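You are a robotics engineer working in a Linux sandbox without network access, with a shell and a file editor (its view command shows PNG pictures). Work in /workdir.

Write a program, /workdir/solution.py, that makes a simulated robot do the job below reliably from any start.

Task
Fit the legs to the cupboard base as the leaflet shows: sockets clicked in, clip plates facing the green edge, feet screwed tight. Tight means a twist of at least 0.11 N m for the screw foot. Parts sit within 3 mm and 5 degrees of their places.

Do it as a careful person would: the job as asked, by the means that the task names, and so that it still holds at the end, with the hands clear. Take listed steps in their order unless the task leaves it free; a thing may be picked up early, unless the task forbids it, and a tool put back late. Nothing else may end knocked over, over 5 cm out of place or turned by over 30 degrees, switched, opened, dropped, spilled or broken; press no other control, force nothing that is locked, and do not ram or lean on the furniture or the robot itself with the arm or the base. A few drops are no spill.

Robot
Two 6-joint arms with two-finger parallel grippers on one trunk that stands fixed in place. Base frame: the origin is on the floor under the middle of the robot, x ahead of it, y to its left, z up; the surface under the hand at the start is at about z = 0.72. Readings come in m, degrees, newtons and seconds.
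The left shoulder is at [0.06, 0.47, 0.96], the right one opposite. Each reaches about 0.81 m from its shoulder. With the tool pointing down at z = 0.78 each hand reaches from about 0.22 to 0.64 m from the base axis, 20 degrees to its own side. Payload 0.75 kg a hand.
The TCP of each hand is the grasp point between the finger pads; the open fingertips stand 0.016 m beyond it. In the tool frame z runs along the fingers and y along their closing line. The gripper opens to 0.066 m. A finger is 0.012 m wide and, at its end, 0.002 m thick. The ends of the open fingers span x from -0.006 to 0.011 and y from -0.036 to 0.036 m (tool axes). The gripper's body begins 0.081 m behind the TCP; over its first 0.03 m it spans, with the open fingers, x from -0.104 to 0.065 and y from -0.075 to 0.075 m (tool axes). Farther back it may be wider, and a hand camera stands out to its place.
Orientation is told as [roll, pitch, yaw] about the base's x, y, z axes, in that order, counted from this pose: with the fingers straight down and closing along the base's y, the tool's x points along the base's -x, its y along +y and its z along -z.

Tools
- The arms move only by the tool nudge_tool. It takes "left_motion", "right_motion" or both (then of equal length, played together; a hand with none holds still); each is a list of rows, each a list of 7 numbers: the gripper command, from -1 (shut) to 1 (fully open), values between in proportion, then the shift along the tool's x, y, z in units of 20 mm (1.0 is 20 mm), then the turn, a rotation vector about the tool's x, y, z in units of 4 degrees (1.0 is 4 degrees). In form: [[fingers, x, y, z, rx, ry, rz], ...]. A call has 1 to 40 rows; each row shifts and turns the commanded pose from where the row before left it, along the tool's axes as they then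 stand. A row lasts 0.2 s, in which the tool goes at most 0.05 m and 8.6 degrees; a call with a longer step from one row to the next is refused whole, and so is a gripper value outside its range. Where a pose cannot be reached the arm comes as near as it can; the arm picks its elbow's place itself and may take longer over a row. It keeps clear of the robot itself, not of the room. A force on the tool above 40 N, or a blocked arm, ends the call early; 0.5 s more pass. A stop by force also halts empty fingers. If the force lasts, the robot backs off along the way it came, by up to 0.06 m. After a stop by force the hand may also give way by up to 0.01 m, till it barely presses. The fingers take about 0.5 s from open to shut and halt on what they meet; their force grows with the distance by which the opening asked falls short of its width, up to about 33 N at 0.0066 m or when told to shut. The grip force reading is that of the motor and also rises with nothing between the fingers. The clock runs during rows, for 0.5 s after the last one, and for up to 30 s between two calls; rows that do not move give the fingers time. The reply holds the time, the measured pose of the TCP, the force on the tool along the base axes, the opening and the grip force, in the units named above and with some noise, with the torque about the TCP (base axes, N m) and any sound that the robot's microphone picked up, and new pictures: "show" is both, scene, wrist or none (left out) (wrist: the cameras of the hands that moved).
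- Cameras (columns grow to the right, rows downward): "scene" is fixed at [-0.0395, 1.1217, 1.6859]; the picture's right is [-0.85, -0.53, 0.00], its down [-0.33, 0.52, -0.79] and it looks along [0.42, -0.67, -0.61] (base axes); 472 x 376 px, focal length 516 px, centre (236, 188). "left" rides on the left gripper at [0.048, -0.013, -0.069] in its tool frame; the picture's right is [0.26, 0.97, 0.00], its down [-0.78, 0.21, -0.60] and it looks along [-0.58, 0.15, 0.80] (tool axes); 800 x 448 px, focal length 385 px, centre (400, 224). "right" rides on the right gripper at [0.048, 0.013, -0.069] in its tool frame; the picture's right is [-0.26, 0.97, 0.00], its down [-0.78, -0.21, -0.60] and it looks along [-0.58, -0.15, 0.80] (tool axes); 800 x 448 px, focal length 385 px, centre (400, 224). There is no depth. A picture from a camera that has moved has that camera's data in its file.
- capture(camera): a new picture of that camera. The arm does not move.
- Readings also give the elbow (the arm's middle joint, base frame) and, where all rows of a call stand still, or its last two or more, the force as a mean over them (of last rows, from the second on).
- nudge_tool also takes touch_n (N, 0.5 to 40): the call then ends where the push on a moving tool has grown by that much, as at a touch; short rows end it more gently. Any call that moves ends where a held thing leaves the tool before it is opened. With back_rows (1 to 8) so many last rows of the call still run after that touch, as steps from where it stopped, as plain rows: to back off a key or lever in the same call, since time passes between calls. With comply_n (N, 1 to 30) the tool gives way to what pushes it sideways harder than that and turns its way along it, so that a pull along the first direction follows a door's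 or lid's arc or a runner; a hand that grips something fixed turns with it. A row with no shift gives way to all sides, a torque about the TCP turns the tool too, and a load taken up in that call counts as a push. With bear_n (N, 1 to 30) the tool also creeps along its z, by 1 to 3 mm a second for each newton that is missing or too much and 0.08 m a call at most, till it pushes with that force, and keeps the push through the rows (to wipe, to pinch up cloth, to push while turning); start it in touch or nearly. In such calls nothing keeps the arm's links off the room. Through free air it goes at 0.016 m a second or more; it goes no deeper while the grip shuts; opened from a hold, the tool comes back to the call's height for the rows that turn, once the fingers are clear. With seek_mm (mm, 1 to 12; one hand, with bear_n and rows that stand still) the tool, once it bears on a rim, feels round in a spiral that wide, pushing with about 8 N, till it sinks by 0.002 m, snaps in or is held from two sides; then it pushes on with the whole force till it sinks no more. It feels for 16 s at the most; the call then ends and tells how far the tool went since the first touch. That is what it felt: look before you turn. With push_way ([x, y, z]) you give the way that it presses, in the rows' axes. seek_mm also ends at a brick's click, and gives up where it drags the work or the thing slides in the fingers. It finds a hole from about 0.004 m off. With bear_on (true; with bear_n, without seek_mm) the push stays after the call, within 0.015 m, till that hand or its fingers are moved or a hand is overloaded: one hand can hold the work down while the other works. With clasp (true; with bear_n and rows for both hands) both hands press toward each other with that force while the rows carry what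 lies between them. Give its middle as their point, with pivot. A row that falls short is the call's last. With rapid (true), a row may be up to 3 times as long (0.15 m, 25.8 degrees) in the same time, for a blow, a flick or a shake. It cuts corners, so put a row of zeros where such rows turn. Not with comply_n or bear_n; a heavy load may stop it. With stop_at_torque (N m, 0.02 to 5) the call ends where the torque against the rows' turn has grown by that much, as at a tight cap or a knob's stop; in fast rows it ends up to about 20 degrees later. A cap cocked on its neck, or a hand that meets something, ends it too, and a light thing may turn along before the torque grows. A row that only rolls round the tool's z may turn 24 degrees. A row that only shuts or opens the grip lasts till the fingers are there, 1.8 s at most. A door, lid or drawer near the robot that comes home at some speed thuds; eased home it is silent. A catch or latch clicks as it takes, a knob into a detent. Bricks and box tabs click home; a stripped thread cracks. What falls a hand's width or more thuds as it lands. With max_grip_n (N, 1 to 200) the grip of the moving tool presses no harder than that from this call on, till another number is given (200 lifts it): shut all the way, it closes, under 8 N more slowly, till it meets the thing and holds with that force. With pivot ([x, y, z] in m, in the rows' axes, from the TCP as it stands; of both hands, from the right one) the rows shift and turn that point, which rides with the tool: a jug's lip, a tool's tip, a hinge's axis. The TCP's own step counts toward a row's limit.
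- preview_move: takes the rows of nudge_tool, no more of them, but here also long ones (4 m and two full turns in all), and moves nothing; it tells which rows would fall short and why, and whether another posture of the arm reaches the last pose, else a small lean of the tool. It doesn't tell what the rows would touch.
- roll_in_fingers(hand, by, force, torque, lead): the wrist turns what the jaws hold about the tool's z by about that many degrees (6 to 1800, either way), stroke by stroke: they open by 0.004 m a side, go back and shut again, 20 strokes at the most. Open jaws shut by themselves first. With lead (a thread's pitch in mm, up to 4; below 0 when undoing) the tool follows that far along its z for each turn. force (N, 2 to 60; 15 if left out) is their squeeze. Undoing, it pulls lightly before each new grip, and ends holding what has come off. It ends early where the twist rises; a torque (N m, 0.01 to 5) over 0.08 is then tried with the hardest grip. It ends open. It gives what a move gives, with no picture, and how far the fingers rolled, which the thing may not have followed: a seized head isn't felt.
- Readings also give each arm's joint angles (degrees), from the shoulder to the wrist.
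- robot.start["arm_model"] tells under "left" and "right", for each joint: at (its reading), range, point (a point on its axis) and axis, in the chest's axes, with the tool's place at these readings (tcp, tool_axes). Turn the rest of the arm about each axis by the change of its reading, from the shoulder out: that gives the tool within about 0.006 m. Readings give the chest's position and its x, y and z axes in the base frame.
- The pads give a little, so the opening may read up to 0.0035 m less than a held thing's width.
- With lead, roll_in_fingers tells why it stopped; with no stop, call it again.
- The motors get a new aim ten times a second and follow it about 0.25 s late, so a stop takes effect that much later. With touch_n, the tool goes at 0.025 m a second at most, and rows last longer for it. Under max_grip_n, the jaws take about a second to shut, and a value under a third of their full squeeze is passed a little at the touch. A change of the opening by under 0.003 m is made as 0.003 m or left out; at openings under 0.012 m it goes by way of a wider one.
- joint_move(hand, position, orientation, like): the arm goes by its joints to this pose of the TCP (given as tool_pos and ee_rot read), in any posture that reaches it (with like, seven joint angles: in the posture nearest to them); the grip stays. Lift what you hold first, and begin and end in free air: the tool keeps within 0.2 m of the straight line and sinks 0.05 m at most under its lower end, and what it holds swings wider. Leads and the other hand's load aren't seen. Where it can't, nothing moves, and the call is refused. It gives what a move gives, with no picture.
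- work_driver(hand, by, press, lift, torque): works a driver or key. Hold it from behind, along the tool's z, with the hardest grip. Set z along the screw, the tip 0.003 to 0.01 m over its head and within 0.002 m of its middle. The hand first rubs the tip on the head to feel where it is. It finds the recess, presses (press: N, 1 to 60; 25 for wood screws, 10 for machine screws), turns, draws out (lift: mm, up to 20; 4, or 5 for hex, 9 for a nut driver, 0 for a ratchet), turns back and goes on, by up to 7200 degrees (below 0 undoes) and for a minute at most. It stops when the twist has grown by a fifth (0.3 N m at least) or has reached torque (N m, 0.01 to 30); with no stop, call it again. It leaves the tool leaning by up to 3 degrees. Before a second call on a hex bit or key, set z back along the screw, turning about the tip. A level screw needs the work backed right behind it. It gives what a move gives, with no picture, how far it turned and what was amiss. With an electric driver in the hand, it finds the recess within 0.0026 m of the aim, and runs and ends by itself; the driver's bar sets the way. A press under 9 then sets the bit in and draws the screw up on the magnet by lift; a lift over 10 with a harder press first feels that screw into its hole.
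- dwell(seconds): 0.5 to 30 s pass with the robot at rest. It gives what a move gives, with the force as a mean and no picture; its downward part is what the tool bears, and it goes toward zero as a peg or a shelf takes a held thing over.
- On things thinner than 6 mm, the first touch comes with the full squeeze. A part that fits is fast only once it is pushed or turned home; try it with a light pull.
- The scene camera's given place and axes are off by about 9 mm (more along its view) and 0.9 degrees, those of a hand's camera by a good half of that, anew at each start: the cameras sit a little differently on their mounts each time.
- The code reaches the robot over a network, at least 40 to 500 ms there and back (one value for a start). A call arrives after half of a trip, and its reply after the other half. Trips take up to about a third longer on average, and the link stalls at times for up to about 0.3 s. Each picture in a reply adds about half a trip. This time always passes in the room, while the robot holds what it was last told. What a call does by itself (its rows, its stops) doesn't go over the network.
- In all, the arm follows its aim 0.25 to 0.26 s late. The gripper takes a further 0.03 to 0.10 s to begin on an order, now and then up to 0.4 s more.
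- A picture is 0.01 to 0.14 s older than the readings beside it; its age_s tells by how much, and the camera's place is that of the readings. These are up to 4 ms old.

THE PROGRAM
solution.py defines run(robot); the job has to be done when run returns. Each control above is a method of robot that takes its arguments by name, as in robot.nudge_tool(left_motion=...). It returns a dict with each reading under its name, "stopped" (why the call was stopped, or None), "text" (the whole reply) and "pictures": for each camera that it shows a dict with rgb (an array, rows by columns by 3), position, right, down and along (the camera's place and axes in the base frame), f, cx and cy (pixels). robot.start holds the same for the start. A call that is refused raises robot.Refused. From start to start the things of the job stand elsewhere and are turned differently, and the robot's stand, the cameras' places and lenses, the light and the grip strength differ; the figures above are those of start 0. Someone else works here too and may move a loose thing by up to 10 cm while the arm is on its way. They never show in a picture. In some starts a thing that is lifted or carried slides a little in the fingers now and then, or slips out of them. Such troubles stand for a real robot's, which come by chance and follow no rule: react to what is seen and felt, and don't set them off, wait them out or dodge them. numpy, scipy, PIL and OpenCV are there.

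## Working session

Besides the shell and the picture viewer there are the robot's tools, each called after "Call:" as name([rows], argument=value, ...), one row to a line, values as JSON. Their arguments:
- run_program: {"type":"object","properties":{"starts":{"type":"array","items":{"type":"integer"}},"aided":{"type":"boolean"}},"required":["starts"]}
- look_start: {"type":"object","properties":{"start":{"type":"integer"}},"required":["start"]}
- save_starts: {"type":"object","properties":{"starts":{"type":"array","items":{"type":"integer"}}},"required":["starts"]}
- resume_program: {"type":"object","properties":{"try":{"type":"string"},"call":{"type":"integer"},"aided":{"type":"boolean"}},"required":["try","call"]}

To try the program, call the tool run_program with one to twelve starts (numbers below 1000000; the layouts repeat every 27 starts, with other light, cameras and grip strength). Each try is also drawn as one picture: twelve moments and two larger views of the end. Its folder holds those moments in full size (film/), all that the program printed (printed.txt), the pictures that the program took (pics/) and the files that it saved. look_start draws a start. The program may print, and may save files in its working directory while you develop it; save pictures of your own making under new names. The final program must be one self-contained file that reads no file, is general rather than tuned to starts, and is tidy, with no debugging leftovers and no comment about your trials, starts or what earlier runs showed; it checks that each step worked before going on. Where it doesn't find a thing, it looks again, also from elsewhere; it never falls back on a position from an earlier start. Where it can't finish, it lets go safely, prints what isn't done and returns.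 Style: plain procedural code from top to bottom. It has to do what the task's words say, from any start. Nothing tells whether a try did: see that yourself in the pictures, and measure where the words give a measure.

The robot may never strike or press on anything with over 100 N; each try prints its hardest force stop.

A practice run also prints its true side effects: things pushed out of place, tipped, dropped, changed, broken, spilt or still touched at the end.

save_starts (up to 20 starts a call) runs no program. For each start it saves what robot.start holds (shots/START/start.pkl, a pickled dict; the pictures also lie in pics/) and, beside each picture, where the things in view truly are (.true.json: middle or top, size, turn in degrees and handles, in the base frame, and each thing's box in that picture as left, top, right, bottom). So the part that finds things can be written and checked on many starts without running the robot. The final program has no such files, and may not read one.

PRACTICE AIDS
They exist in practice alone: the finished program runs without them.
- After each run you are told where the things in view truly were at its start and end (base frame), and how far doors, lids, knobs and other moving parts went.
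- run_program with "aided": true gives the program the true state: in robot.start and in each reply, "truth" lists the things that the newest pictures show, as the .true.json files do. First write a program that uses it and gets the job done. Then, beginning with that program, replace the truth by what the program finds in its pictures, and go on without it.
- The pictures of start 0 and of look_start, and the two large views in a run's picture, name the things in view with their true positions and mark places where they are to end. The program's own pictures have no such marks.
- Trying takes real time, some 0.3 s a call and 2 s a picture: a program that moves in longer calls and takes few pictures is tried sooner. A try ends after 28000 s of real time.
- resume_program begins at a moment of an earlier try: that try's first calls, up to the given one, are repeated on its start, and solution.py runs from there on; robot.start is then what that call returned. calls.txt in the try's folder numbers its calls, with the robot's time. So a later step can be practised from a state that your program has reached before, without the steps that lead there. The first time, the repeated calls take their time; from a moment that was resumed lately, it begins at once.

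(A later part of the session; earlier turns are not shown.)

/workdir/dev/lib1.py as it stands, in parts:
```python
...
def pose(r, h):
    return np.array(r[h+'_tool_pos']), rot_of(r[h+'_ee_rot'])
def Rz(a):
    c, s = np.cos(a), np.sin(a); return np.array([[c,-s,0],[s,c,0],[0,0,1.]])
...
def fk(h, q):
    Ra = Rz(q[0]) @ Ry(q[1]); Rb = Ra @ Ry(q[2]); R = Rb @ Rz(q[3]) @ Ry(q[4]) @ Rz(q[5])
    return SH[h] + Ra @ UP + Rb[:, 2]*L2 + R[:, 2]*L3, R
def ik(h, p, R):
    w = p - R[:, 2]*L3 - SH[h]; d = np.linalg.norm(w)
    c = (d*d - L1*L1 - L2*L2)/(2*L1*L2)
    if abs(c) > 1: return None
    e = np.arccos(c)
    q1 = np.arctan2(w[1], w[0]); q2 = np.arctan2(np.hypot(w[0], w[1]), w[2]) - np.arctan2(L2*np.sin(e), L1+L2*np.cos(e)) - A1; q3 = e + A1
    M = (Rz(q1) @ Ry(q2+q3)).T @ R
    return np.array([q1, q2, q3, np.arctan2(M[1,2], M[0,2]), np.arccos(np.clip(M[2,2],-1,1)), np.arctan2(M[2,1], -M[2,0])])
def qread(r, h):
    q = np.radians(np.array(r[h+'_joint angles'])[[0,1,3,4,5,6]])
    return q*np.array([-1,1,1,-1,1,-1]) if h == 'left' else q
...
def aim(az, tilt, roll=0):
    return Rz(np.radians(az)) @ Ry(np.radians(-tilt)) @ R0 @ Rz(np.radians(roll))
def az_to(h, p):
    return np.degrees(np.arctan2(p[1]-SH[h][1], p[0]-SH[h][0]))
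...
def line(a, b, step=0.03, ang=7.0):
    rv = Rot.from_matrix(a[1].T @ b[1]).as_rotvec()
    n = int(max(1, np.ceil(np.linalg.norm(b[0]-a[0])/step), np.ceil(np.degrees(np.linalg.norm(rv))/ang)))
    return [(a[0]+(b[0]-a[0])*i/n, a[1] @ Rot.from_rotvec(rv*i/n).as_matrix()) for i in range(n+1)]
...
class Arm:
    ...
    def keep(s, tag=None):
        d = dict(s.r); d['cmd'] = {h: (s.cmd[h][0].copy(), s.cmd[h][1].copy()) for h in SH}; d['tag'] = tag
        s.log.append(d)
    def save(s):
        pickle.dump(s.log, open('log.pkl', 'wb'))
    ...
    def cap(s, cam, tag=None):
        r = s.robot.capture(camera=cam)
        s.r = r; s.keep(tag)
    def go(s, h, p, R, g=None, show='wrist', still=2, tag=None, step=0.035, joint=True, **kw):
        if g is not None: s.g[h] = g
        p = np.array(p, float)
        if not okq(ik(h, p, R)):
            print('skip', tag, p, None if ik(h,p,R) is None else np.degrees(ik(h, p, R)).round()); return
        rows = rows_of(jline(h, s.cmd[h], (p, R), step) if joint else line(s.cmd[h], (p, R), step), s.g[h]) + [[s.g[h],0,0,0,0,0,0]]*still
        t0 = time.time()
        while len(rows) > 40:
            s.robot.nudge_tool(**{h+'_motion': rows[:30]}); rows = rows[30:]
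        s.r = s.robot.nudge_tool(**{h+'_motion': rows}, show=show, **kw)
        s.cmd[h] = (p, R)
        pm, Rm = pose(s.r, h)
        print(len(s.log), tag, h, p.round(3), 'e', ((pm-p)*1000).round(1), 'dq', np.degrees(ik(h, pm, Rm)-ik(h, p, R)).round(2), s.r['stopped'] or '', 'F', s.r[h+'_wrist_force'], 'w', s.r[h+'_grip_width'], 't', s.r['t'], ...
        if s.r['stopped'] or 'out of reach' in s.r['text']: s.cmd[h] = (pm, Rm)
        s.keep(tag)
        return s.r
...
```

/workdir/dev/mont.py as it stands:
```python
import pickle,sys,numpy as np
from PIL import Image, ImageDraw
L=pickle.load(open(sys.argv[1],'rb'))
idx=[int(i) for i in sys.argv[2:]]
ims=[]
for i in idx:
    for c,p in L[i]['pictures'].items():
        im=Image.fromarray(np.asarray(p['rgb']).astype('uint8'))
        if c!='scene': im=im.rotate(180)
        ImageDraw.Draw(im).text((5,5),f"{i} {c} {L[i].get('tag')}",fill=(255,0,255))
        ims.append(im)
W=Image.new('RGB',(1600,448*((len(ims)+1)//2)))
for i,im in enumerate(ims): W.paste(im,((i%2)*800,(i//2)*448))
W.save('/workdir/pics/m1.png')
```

```bash
cd /workdir; cat >> dev/geo0.py <<'EOF'
def jac(h,q):
    p,R=fk(h,q);J=np.zeros((6,6))
    for j in range(6):
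        d=np.zeros(6);d[j]=1e-6;p2,R2=fk(h,q+d)
        J[:3,j]=(p2-p)/1e-6;J[3:,j]=Rot.from_matrix(R2@R.T).as_rotvec()/1e-6
    return J
EOF
cat > dev/t5.py <<'EOF'
from geo0 import *
for s in (7,):
  L=pickle.load(open(f'/workdir/runs/006_start{s}/log.pkl','rb'))
  for h in ('left',):
    X=[];Y=[];qp=None
    for i,l in enumerate(L[1:36]):
        q=ik(h,*pose(l,h));qc=ik(h,*l['cmd'][h])
        tau=jac(h,q).T@np.r_[l[h+'_wrist_force'],l[h+'_moment']]
        print(i+1,l['tag'],'mv',np.degrees(qc-qp).round(1) if qp is not None else '','dq',np.degrees(q-qc).round(2),'tau',tau.round(2),'qr-q',np.degrees(qread(l,h)-q).round(1)[1:3])
        X.append(q-qc);Y.append(tau);qp=qc
    X=np.array(X);Y=np.array(Y)
    for j in range(6):
        c=np.polyfit(X[:,j],Y[:,j],1);print(j,c.round(2),np.std(Y[:,j]-np.polyval(c,X[:,j])).round(3))
EOF
cd dev; python3 t5.py
```

```text
1 None mv  dq [-0.01 -0.02  0.   -0.    0.01 -0.01] tau [ 0.05  0.15  0.13 -0.01 -0.02  0.02] qr-q [ 0.1 -0.1]
2 panel mv [-14.8  25.4 -10.4  -5.5 -27.1  31.8] dq [ 0.03 -0.35  0.14  0.48  0.48 -0.47] tau [0.05 0.34 1.82 0.16 1.37 0.  ] qr-q [-0.   0.1]
3 panel mv [-12.5  12.1 -37.8   7.7  33.8 -38.9] dq [ 0.06  0.7  -1.6   0.3   1.1   0.07] tau [0.33 1.67 2.88 0.02 2.35 0.  ] qr-q [-0.1  0.2]
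4 panel mv [ 6.6  3.3 -6.  -1.5  2.3  6.6] dq [-0.18  0.22 -0.84  0.5   0.83 -0.09] tau [0.25 1.16 2.53 0.13 2.48 0.  ] qr-q [-0. -0.]
5 panel mv [ -7.8 -32.9  75.3  16.8 -64.6  -1.7] dq [ 0.08  1.55 -0.13  0.83  0.23 -0.35] tau [-0.04 -0.16 -2.29  0.15 -1.14 -0.02] qr-q [0. 0.]
6 panel mv [ -3.8  23.  -46.   -5.6  38.7 -21.6] dq [ 0.17 -0.33  0.4   0.47 -0.06  0.4 ] tau [0.79 0.71 2.42 0.11 1.74 0.04] qr-q [-0.1  0. ]
7 panel mv [ -4.8 -22.   46.9  16.4 -35.4 -22.4] dq [ 0.1   1.61 -0.53  0.16  0.86  0.01] tau [-0.16  0.11 -2.19  0.24 -1.17  0.  ] qr-q [-0. -0.]
8 panel mv [ 20.2  42.9 -80.6 -27.5  56.3  67.8] dq [-0.17 -0.12 -0.08  0.6   0.05 -0.29] tau [0.31 1.83 2.67 0.16 2.41 0.  ] qr-q [ 0.1 -0.1]
9 panel mv [ -5.7  -0.5   3.    3.6  -6.  -31.1] dq [ 0.2   0.54 -0.45  0.15  0.36  0.42] tau [-0.01 -0.53 -0.42 -0.02 -0.15  0.03] qr-q [ 0.  -0.1]
10 panel mv [  8.  -14.1  22.8  -7.6 -13.5  60.3] dq [-0.2   2.08 -0.37  0.57  0.4  -0.61] tau [-0.27 -0.72 -2.85 -0.1  -2.3  -0.02] qr-q [0. 0.]
11 panel mv [ -8.4  -1.1   2.5   7.4   1.9 -57.7] dq [ 0.04  1.88  0.08  0.43 -0.02 -0.02] tau [-0.11  0.45 -0.83  0.02 -1.08  0.01] qr-q [ 0.1 -0.1]
12 panel mv [ 5.3 -0.2 -5.2 -6.5  7.5 47.7] dq [-0.28  2.13 -0.14  0.53  0.07 -0.21] tau [-0.01  0.55 -0.06  0.08 -0.43 -0.  ] qr-q [ 0.1 -0.1]
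13 panel mv [-17.6 -20.5  44.4  29.8 -34.9 -74.4] dq [ 0.3   1.82 -0.53 -0.14  0.53  0.62] tau [-0.11  0.47 -1.91  0.2  -1.26 -0.03] qr-q [-0.1  0. ]
14 panel mv [ 28.9  -1.6  10.1 -58.6 -16.8  94.1] dq [-0.15  1.48 -0.54  0.94  0.32 -0.58] tau [ 0.13  0.21 -1.97 -0.15 -1.02  0.06] qr-q [ 0.1 -0. ]
15 panel mv [ 7.9 -4.7  3.4 -5.2  9.3 31.4] dq [-0.33  1.5  -0.61  0.96 -0.2  -1.11] tau [ 0.28  0.62 -1.57 -0.15 -1.24  0.01] qr-q [0. 0.]
16 g mv [-18.3  27.3 -42.6  34.6  11.8 -61.8] dq [ 0.12 -0.29  0.17  0.27  0.1   0.08] tau [-0.11  0.41  2.29 -0.03  1.63 -0.  ] qr-q [-0.  -0.1]
17 g mv [0. 0. 0. 0. 0. 0.] dq [ 0.11 -0.22  0.08  0.27  0.12  0.05] tau [0.24 0.22 1.78 0.11 1.3  0.  ] qr-q [ 0. -0.]
18 g mv [0. 0. 0. 0. 0. 0.] dq [ 0.09 -0.2   0.02  0.28  0.15  0.03] tau [0.18 1.   2.6  0.11 1.63 0.02] qr-q [-0. -0.]
19 g mv [0. 0. 0. 0. 0. 0.] dq [ 0.09 -0.16 -0.13  0.29  0.26  0.03] tau [-0.12  0.24  2.12  0.06  1.51  0.04] qr-q [ 0.  -0.1]
20 g mv [0. 0. 0. 0. 0. 0.] dq [ 0.08 -0.13 -0.14  0.29  0.25  0.02] tau [ 0.01 -0.27  0.61  0.05  0.63  0.05] qr-q [ 0.  -0.1]
21 small mv [ 0.  -0.1 -0.2  0.   0.3 -0. ] dq [ 0.09  0.05 -0.08  0.29  0.1   0.03] tau [0.03 0.36 1.27 0.1  0.8  0.02] qr-q [-0.  0.]
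22 small mv [ 0.  -0.1 -0.2  0.   0.3 -0. ] dq [ 0.12  0.2  -0.19  0.19  0.37  0.12] tau [-0.38  0.98  2.32 -0.01  1.41  0.05] qr-q [-0.1  0.1]
23 small mv [ 0.  -0.1 -0.2  0.   0.3 -0. ] dq [ 0.12  0.33 -0.07  0.21  0.32  0.12] tau [-0.51  1.41  2.31 -0.04  1.27  0.06] qr-q [-0.1  0.1]
24 small mv [ 0.   0.1  0.2 -0.  -0.3  0. ] dq [ 0.11  0.24 -0.3   0.21  0.64  0.1 ] tau [ 0.25 -0.12  0.21  0.11  0.3   0.03] qr-q [0.  0.1]
25 small mv [ 0.   0.1  0.2 -0.  -0.3  0. ] dq [ 0.12  0.09 -0.4   0.18  0.59  0.12] tau [-0.25 -0.32 -0.32 -0.04 -0.05  0.01] qr-q [0. 0.]
26 small mv [ 0.   0.1  0.2 -0.  -0.3  0. ] dq [ 0.12 -0.03 -0.47  0.15  0.48  0.13] tau [-0.13 -1.06 -0.97  0.01 -0.27  0.04] qr-q [ 0.  -0.1]
27 small mv [ 0.   0.1  0.2 -0.  -0.3  0. ] dq [ 0.13 -0.14 -0.62  0.14  0.65  0.14] tau [ 0.25 -0.89 -0.31  0.09  0.19  0.02] qr-q [-0.  0.]
28 small mv [ 0.   0.1  0.2 -0.  -0.3  0. ] dq [ 0.09 -0.33 -0.44  0.26  0.45  0.03] tau [ 0.16 -0.84 -0.83  0.08 -0.25  0.01] qr-q [ 0.1 -0.2]
29 small mv [ 0.   0.1  0.2 -0.  -0.3  0. ] dq [ 0.08 -0.3  -0.62  0.27  0.59  0.01] tau [ 0.12 -1.33 -0.95  0.05 -0.17  0.02] qr-q [-0.  -0.1]
30 small mv [ 0.   0.1  0.2 -0.  -0.3  0. ] dq [ 0.1  -0.24 -0.68  0.26  0.6   0.03] tau [ 0.66 -1.73 -1.41  0.22 -0.42  0.02] qr-q [ 0.  -0.1]
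31 small mv [ 0.   0.1  0.1 -0.  -0.3  0. ] dq [ 0.06 -0.28 -0.54  0.33  0.59 -0.14] tau [ 0.58 -0.93 -0.79  0.2  -0.18  0.02] qr-q [ 0.  -0.1]
32 None mv [ 35.7 -72.   63.5   1.9  28.5 -11.4] dq [ 0.23  0.46 -0.2  -0.49 -0.41  0.61] tau [-0.21 -0.11 -1.46 -0.25 -1.04 -0.01] qr-q [ 0.1 -0. ]
33 panel mv [0. 0. 0. 0. 0. 0.] dq [ 0.21  0.44 -0.13 -0.4  -0.35  0.47] tau [-0.22 -0.1  -1.29 -0.18 -0.86  0.03] qr-q [-0. -0.]
34 panel mv [0. 0. 0. 0. 0. 0.] dq [ 0.23  0.4  -0.07 -0.4  -0.37  0.5 ] tau [-0.1   0.07 -0.76 -0.07 -0.62  0.  ] qr-q [0. 0.]
35 panel mv [0. 0. 0. 0. 0. 0.] dq [ 0.23  0.36 -0.04 -0.4  -0.36  0.49] tau [-0.07  0.09 -0.65 -0.07 -0.5   0.01] qr-q [ 0.1 -0. ]
0 [-19.2    0.07] 0.271
1 [8.48 0.05] 0.793
2 [54.06  0.39] 1.674
3 [4.82 0.02] 0.112
4 [40.84 -0.  ] 1.185
5 [0.19 0.02] 0.022
```

```bash
cd /workdir; sed -i "s/        print(len(s.log), tag, h, p.round(3), 'e'/        say(len(s.log), tag, h, p.round(3), 'e'/; s/            print('skip'/            say('skip'/" dev/lib1.py; cat >> dev/lib1.py <<'EOF'
def say(*a):
    with open('say.txt', 'a') as f: print(*a, file=f)
EOF
cat dev/lib1.py > solution.py; cat >> solution.py <<'EOF'
def run(robot):
    a = Arm(robot); a.keep()
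    yb = [t for t in robot.start['truth'] if 'panel' in t['name']][0]['centre'][1]
    h = 'left'
    a.go('right', [0.25,-0.45,1.0], aim(0,0), show='none')
    if yb == 0.01:
        for tgt, tilt in (([0.444,0.1,0.87],0),([0.636,0.098,0.85],38),([0.636,0.0,0.85],52)):
            R = aim(az_to(h, tgt), tilt); p = np.array(tgt)
            a.go(h, p+[0,0,0.04], R, show='none'); a.go(h, p, R, show='none', tag='arr')
            for i in range(4): a.go(h, p, R, show='none', tag='arr', still=1)
            u = np.r_[np.cos(np.radians(az_to(h,tgt))), np.sin(np.radians(az_to(h,tgt))), 0]; v = np.cross([0,0,1], u)
            for d, k, st in ((u,'rad',1),(v,'tan',1),(np.array([0,0,1]),'z',3)):
                for sg, n in ((-1,5),(1,10),(-1,5)):
                    for i in range(n):
                        p = p + d*sg*st/1000
                        a.go(h, p, R, show='none', tag=k, still=0, joint=False)
            for i in range(10):
                p = p - [0,0,0.004]
                a.go(h, p, R, show='none', tag='down', still=0, joint=False)
            a.go(h, p+[0,0,0.06], R, show='none')
    else:
        for hh in ('left','right'):
            sg = 1 if hh == 'left' else -1
            if hh == 'right': a.go('left', [0.25,0.45,1.0], aim(0,0), show='none', g=1)
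            for az, tilt, z in ((0,0,0.95),(35,20,0.93),(-30,10,0.95),(10,35,0.9)):
                R = aim(az_to(hh,[0.54,yb])+az, tilt); a.go(hh, np.array([0.54,yb,0.756]) - R @ np.array([-0.4,0,0.92])*0.2, R, tag='panel')
            R = aim(az_to(hh,[0.5,yb]), 5); p = [0.47,yb+sg*0.06,0.83]
            a.go(hh, np.array(p)+[0,0,0.08], R, show='none')
            for g in (1,0.7,0.35,0,-0.4,-1): a.go(hh, p, R, g=g, still=3, tag='g')
            a.go(hh, np.array(p)+[0,0,0.1], R, show='none', g=1)
        a.go('right', [0.36,-0.14,1.0], aim(65,45), show='none')
        for az in (-170,-125,-80,-35,10,55):
            a.go('left', [0.42,0.17,0.90], aim(az,0), show='none'); a.cap('right', 'grip')
    a.save()
EOF
```

```text
(no output)
```

Call:
run_program(starts=[7,3], aided=true)

```text
start 7: the program ran to its end; ended at 212 s after 232 calls; force stops 0; side effects: none; picture: runs/007_start7/film.png
truly, at the start (base frame, m): leg tube middle [0.353, 0.222, 0.762], turned -161.0 degrees; leg tube middle [0.472, 0.378, 0.78], turned 111.0 degrees; leg tube middle [0.351, -0.003, 0.762], turned 158.0 degrees; leg tube middle [0.355, 0.304, 0.762], turned 8.0 degrees; plinth clip middle [0.454, -0.195, 0.751], turned -90.0 degrees; plinth clip middle [0.384, -0.207, 0.751], turned 119.0 degrees; leg socket middle [0.65, 0.215, 0.761], turned -90.0 degrees; leg socket middle [0.65, 0.3, 0.761], turned -90.0 degrees; leg socket middle [0.565, 0.215, 0.761], turned -90.0 degrees; leg socket middle [0.565, 0.3, 0.761], turned -90.0 degrees; screw foot middle [0.65, -0.195, 0.763], turned -90.0 degrees; screw foot middle [0.65, -0.28, 0.763], turned -90.0 degrees; screw foot middle [0.565, -0.195, 0.763], turned -90.0 degrees; screw foot middle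 [0.565, -0.28, 0.763], turned -90.0 degrees; cupboard base panel middle [0.54, 0.01, 0.747], turned -90.0 degrees; leg kit board middle [0.54, 0.01, 0.742], turned -90.0 degrees
truly, at the end (base frame, m): leg tube middle [0.353, 0.222, 0.762], turned -161.0 degrees; leg tube middle [0.472, 0.378, 0.78], turned 111.0 degrees; leg tube middle [0.351, -0.003, 0.762], turned 158.0 degrees; leg tube middle [0.355, 0.304, 0.762], turned 8.0 degrees; plinth clip middle [0.454, -0.195, 0.751], turned -90.0 degrees; plinth clip middle [0.384, -0.207, 0.751], turned 119.0 degrees; leg socket middle [0.65, 0.215, 0.761], turned -90.0 degrees; leg socket middle [0.65, 0.3, 0.761], turned -90.0 degrees; leg socket middle [0.565, 0.215, 0.761], turned -90.0 degrees; leg socket middle [0.565, 0.3, 0.761], turned -90.0 degrees; screw foot middle [0.65, -0.195, 0.763], turned -90.0 degrees; screw foot middle [0.65, -0.28, 0.763], turned -90.0 degrees; screw foot middle [0.565, -0.195, 0.763], turned -90.0 degrees; screw foot middle [0.565, -0.28, 0.763], turned -90.0 degrees; cupboard base panel middle [0.54, 0.01, 0.747], turned -90.0 degrees; leg kit board middle [0.54, 0.01, 0.742], turned -90.0 degrees

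start 3: the program ran to its end; ended at 85 s after 36 calls; force stops 0; side effects: none; picture: runs/007_start3/film.png
truly, at the start (base frame, m): leg tube middle [0.323, 0.249, 0.762], turned 26.0 degrees; leg tube middle [0.485, 0.25, 0.78], turned -90.0 degrees; leg tube middle [0.336, 0.103, 0.762], turned 154.0 degrees; leg tube middle [0.474, 0.301, 0.78], turned 16.0 degrees; plinth clip middle [0.318, -0.208, 0.733], turned 155.0 degrees; plinth clip middle [0.429, -0.219, 0.751], turned -81.0 degrees; leg socket middle [0.65, 0.165, 0.761], turned -90.0 degrees; leg socket middle [0.65, 0.25, 0.761], turned -90.0 degrees; leg socket middle [0.565, 0.165, 0.761], turned -90.0 degrees; leg socket middle [0.565, 0.25, 0.761], turned -90.0 degrees; screw foot middle [0.65, -0.245, 0.763], turned -90.0 degrees; screw foot middle [0.65, -0.33, 0.763], turned -90.0 degrees; screw foot middle [0.565, -0.245, 0.763], turned -90.0 degrees; screw foot middle [0.565, -0.33, 0.763], turned -90.0 degrees; cupboard base panel middle [0.54, -0.04, 0.747], turned -90.0 degrees; leg kit board middle [0.54, -0.04, 0.742], turned -90.0 degrees
truly, at the end (base frame, m): leg tube middle [0.323, 0.249, 0.762], turned 26.0 degrees; leg tube middle [0.485, 0.25, 0.78], turned -90.0 degrees; leg tube middle [0.336, 0.103, 0.762], turned 154.0 degrees; leg tube middle [0.474, 0.301, 0.78], turned 16.0 degrees; plinth clip middle [0.429, -0.219, 0.751], turned -81.0 degrees; leg socket middle [0.65, 0.165, 0.761], turned -90.0 degrees; leg socket middle [0.65, 0.25, 0.761], turned -90.0 degrees; leg socket middle [0.565, 0.165, 0.761], turned -90.0 degrees; leg socket middle [0.565, 0.25, 0.761], turned -90.0 degrees; screw foot middle [0.565, -0.245, 0.763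], turned -90.0 degrees; screw foot middle [0.565, -0.33, 0.763], turned -90.0 degrees; cupboard base panel middle [0.54, -0.04, 0.747], turned -90.0 degrees; leg kit board middle [0.54, -0.04, 0.742], turned -90.0 degrees
```

```bash
cd /workdir; grep -c skip runs/007_start*/say.txt; cat > dev/plot.py <<'EOF'
import numpy as np, cv2
COL=[(200,0,0),(0,150,0),(0,0,220),(200,120,0),(160,0,160),(0,150,160),(90,90,90)]
def panel(series,title='',W=600,H=300,x=None):
    im=np.full((H,W,3),255,'uint8'); S=[np.asarray(s,float) for s in series]
    lo=min(np.nanmin(s) for s in S);hi=max(np.nanmax(s) for s in S);hi=hi+1e-9
    st=10**np.floor(np.log10((hi-lo)/2));st=st*(2 if (hi-lo)/st>10 else 1)
    Y=lambda v:int(H-10-(v-lo)/(hi-lo)*(H-30))
    for v in np.arange(np.ceil(lo/st)*st,hi,st):
        cv2.line(im,(35,Y(v)),(W,Y(v)),(220,220,220));cv2.putText(im,'%g'%round(v,4),(0,Y(v)+4),0,.4,(0,0,0))
    for k,s in enumerate(S):
        xx=np.arange(len(s)) if x is None else np.asarray(x,float)
        pts=np.array([[35+(a-xx.min())/(np.ptp(xx)+1e-9)*(W-40),Y(v)] for a,v in zip(xx,s)]).astype(int)
        cv2.polylines(im,[pts],False,COL[k%7],1,cv2.LINE_AA)
        for p in pts: cv2.circle(im,tuple(p),1,COL[k%7],-1)
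    cv2.putText(im,title,(40,14),0,.5,(0,0,0));return im
def save(rows,f='/workdir/pics/m1.png'):
    cv2.imwrite(f,np.vstack([np.hstack(r) for r in rows])[...,::-1])
EOF
cat > dev/t5.py <<'EOF'
from geo0 import *
import plot
L=pickle.load(open(f'/workdir/runs/007_start7/log.pkl','rb'));h='left'
rows=[[],[],[],[]]
for k in range(3):
    S=L[3+77*k:3+77*k+75]
    c0=S[0]['cmd'][h][0];az=np.radians(az_to(h,c0));B=Rz(az)
    C=np.array([(l['cmd'][h][0]-c0)@B*1e3 for l in S]);M=np.array([(pose(l,h)[0]-c0)@B*1e3 for l in S])
    dq=np.degrees([ik(h,*pose(l,h))-ik(h,*l['cmd'][h]) for l in S])
    rows[0].append(plot.panel([C[:,0],M[:,0],C[:,1],M[:,1]],'rad cmd r, meas g; tan cmd b, meas o'))
    rows[1].append(plot.panel([C[:,2],M[:,2]],'z'))
    rows[2].append(plot.panel(dq.T,'dq r g b o m c'))
    rows[3].append(plot.panel((np.array([l[h+'_wrist_force'] for l in S])@B).T,'F rad tan z'))
    print(np.degrees(ik(h,*S[0]['cmd'][h])).round())
plot.save(rows)
EOF
cd dev; python3 t5.py
```

```text
runs/007_start3/say.txt:3
runs/007_start7/say.txt:0
[-44.  41.  63.   0.  75.   0.]
[-33.  53.  54.   0.  35.  -0.]
[-39.  63.  40.   0.  24.   0.]
```

View /workdir/pics/m1.png

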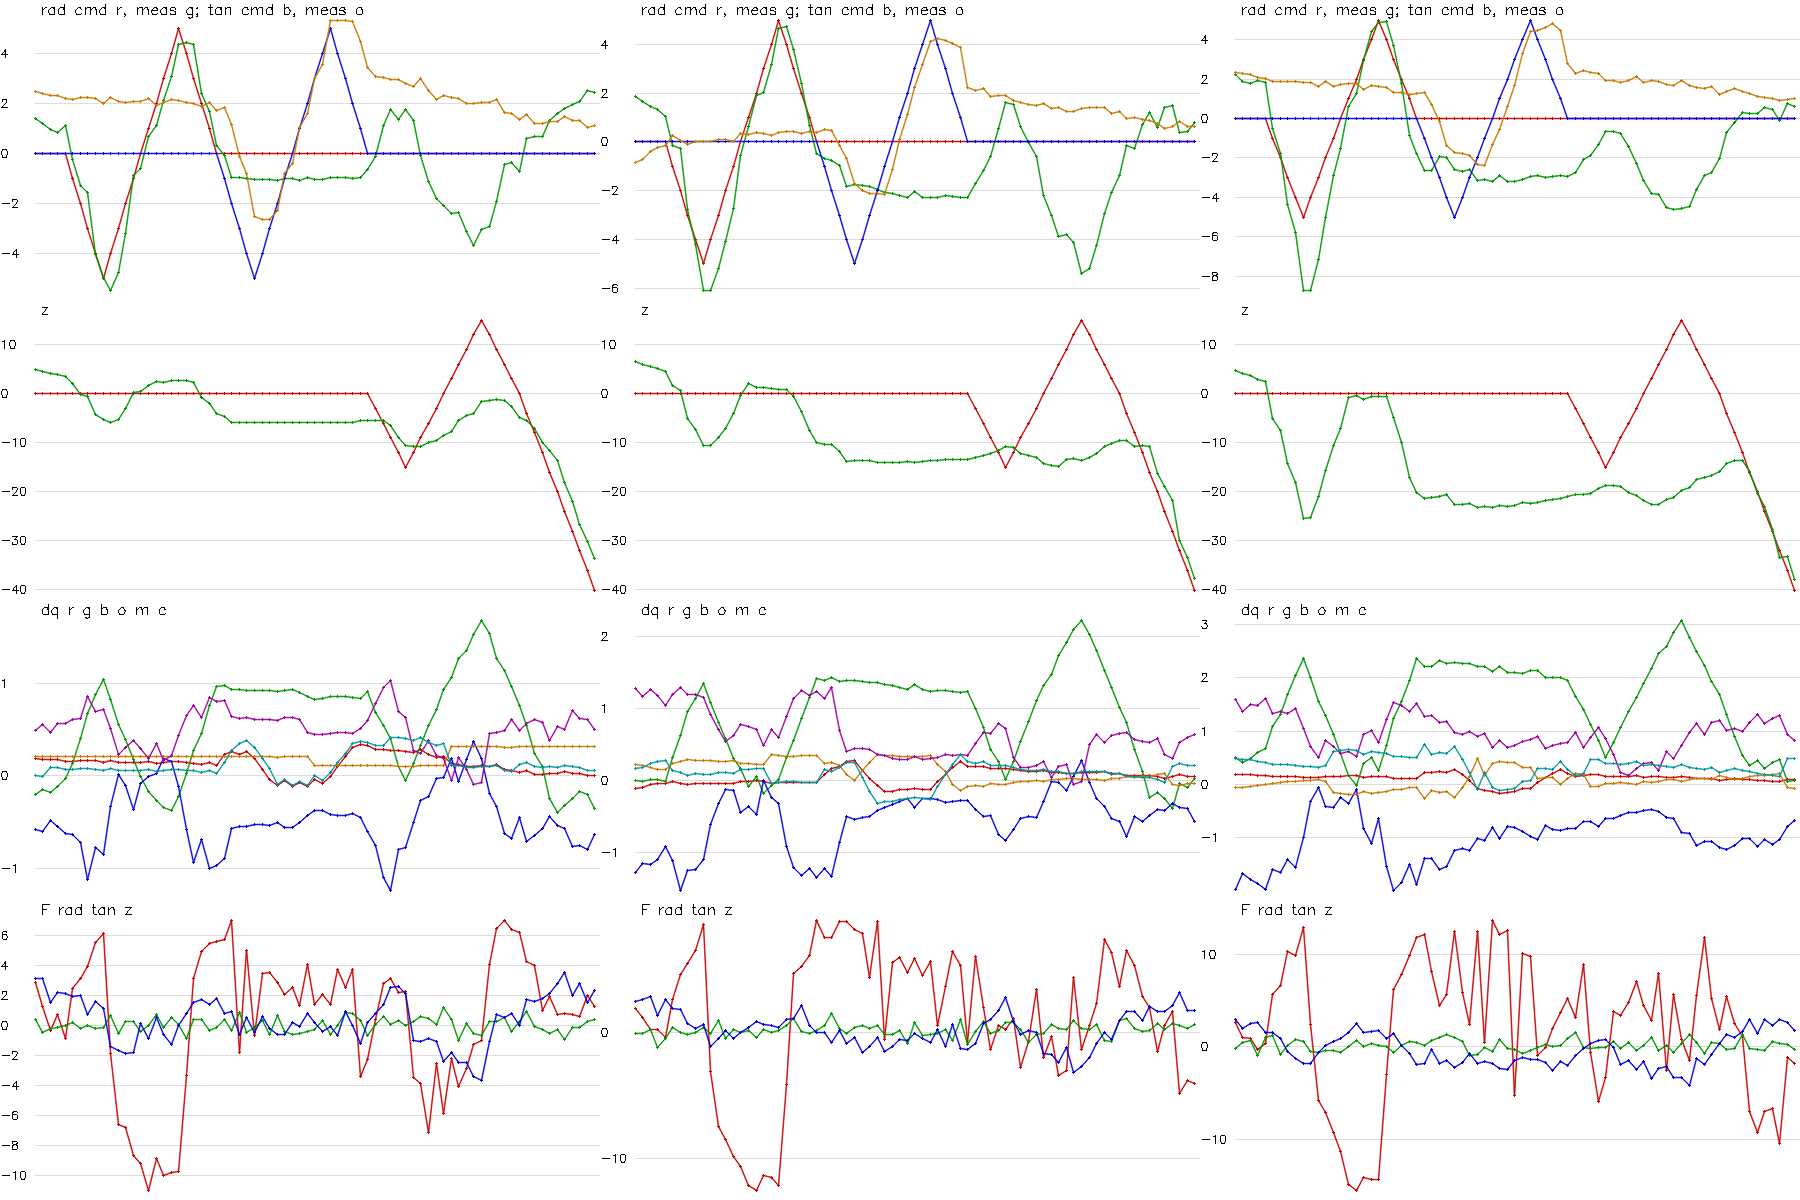

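```bash
cd /workdir; grep skip runs/007_start3/say.txt; python3 -c "
import pickle
L=pickle.load(open('runs/007_start3/log.pkl','rb'))
print([(i,l['tag']) for i,l in enumerate(L) if l['tag']])
"; python3 dev/mont.py runs/007_start3/log.pkl $(python3 -c "
import pickle
L=pickle.load(open('runs/007_start3/log.pkl','rb'))
print(*[i for i,l in enumerate(L) if l['tag']=='grip'])")
```

```text
skip panel [0.48517082 0.018256   0.94      ] None
skip None [0.47 0.02 0.91] None
skip None [0.47 0.02 0.93] None
[(2, 'panel'), (3, 'panel'), (4, 'panel'), (5, 'g'), (6, 'g'), (7, 'g'), (8, 'g'), (9, 'g'), (10, 'g'), (12, 'panel'), (13, 'panel'), (14, 'panel'), (15, 'panel'), (17, 'g'), (18, 'g'), (19, 'g'), (20, 'g'), (21, 'g'), (22, 'g'), (26, 'grip'), (28, 'grip'), (30, 'grip'), (32, 'grip'), (34, 'grip'), (36, 'grip')]
```

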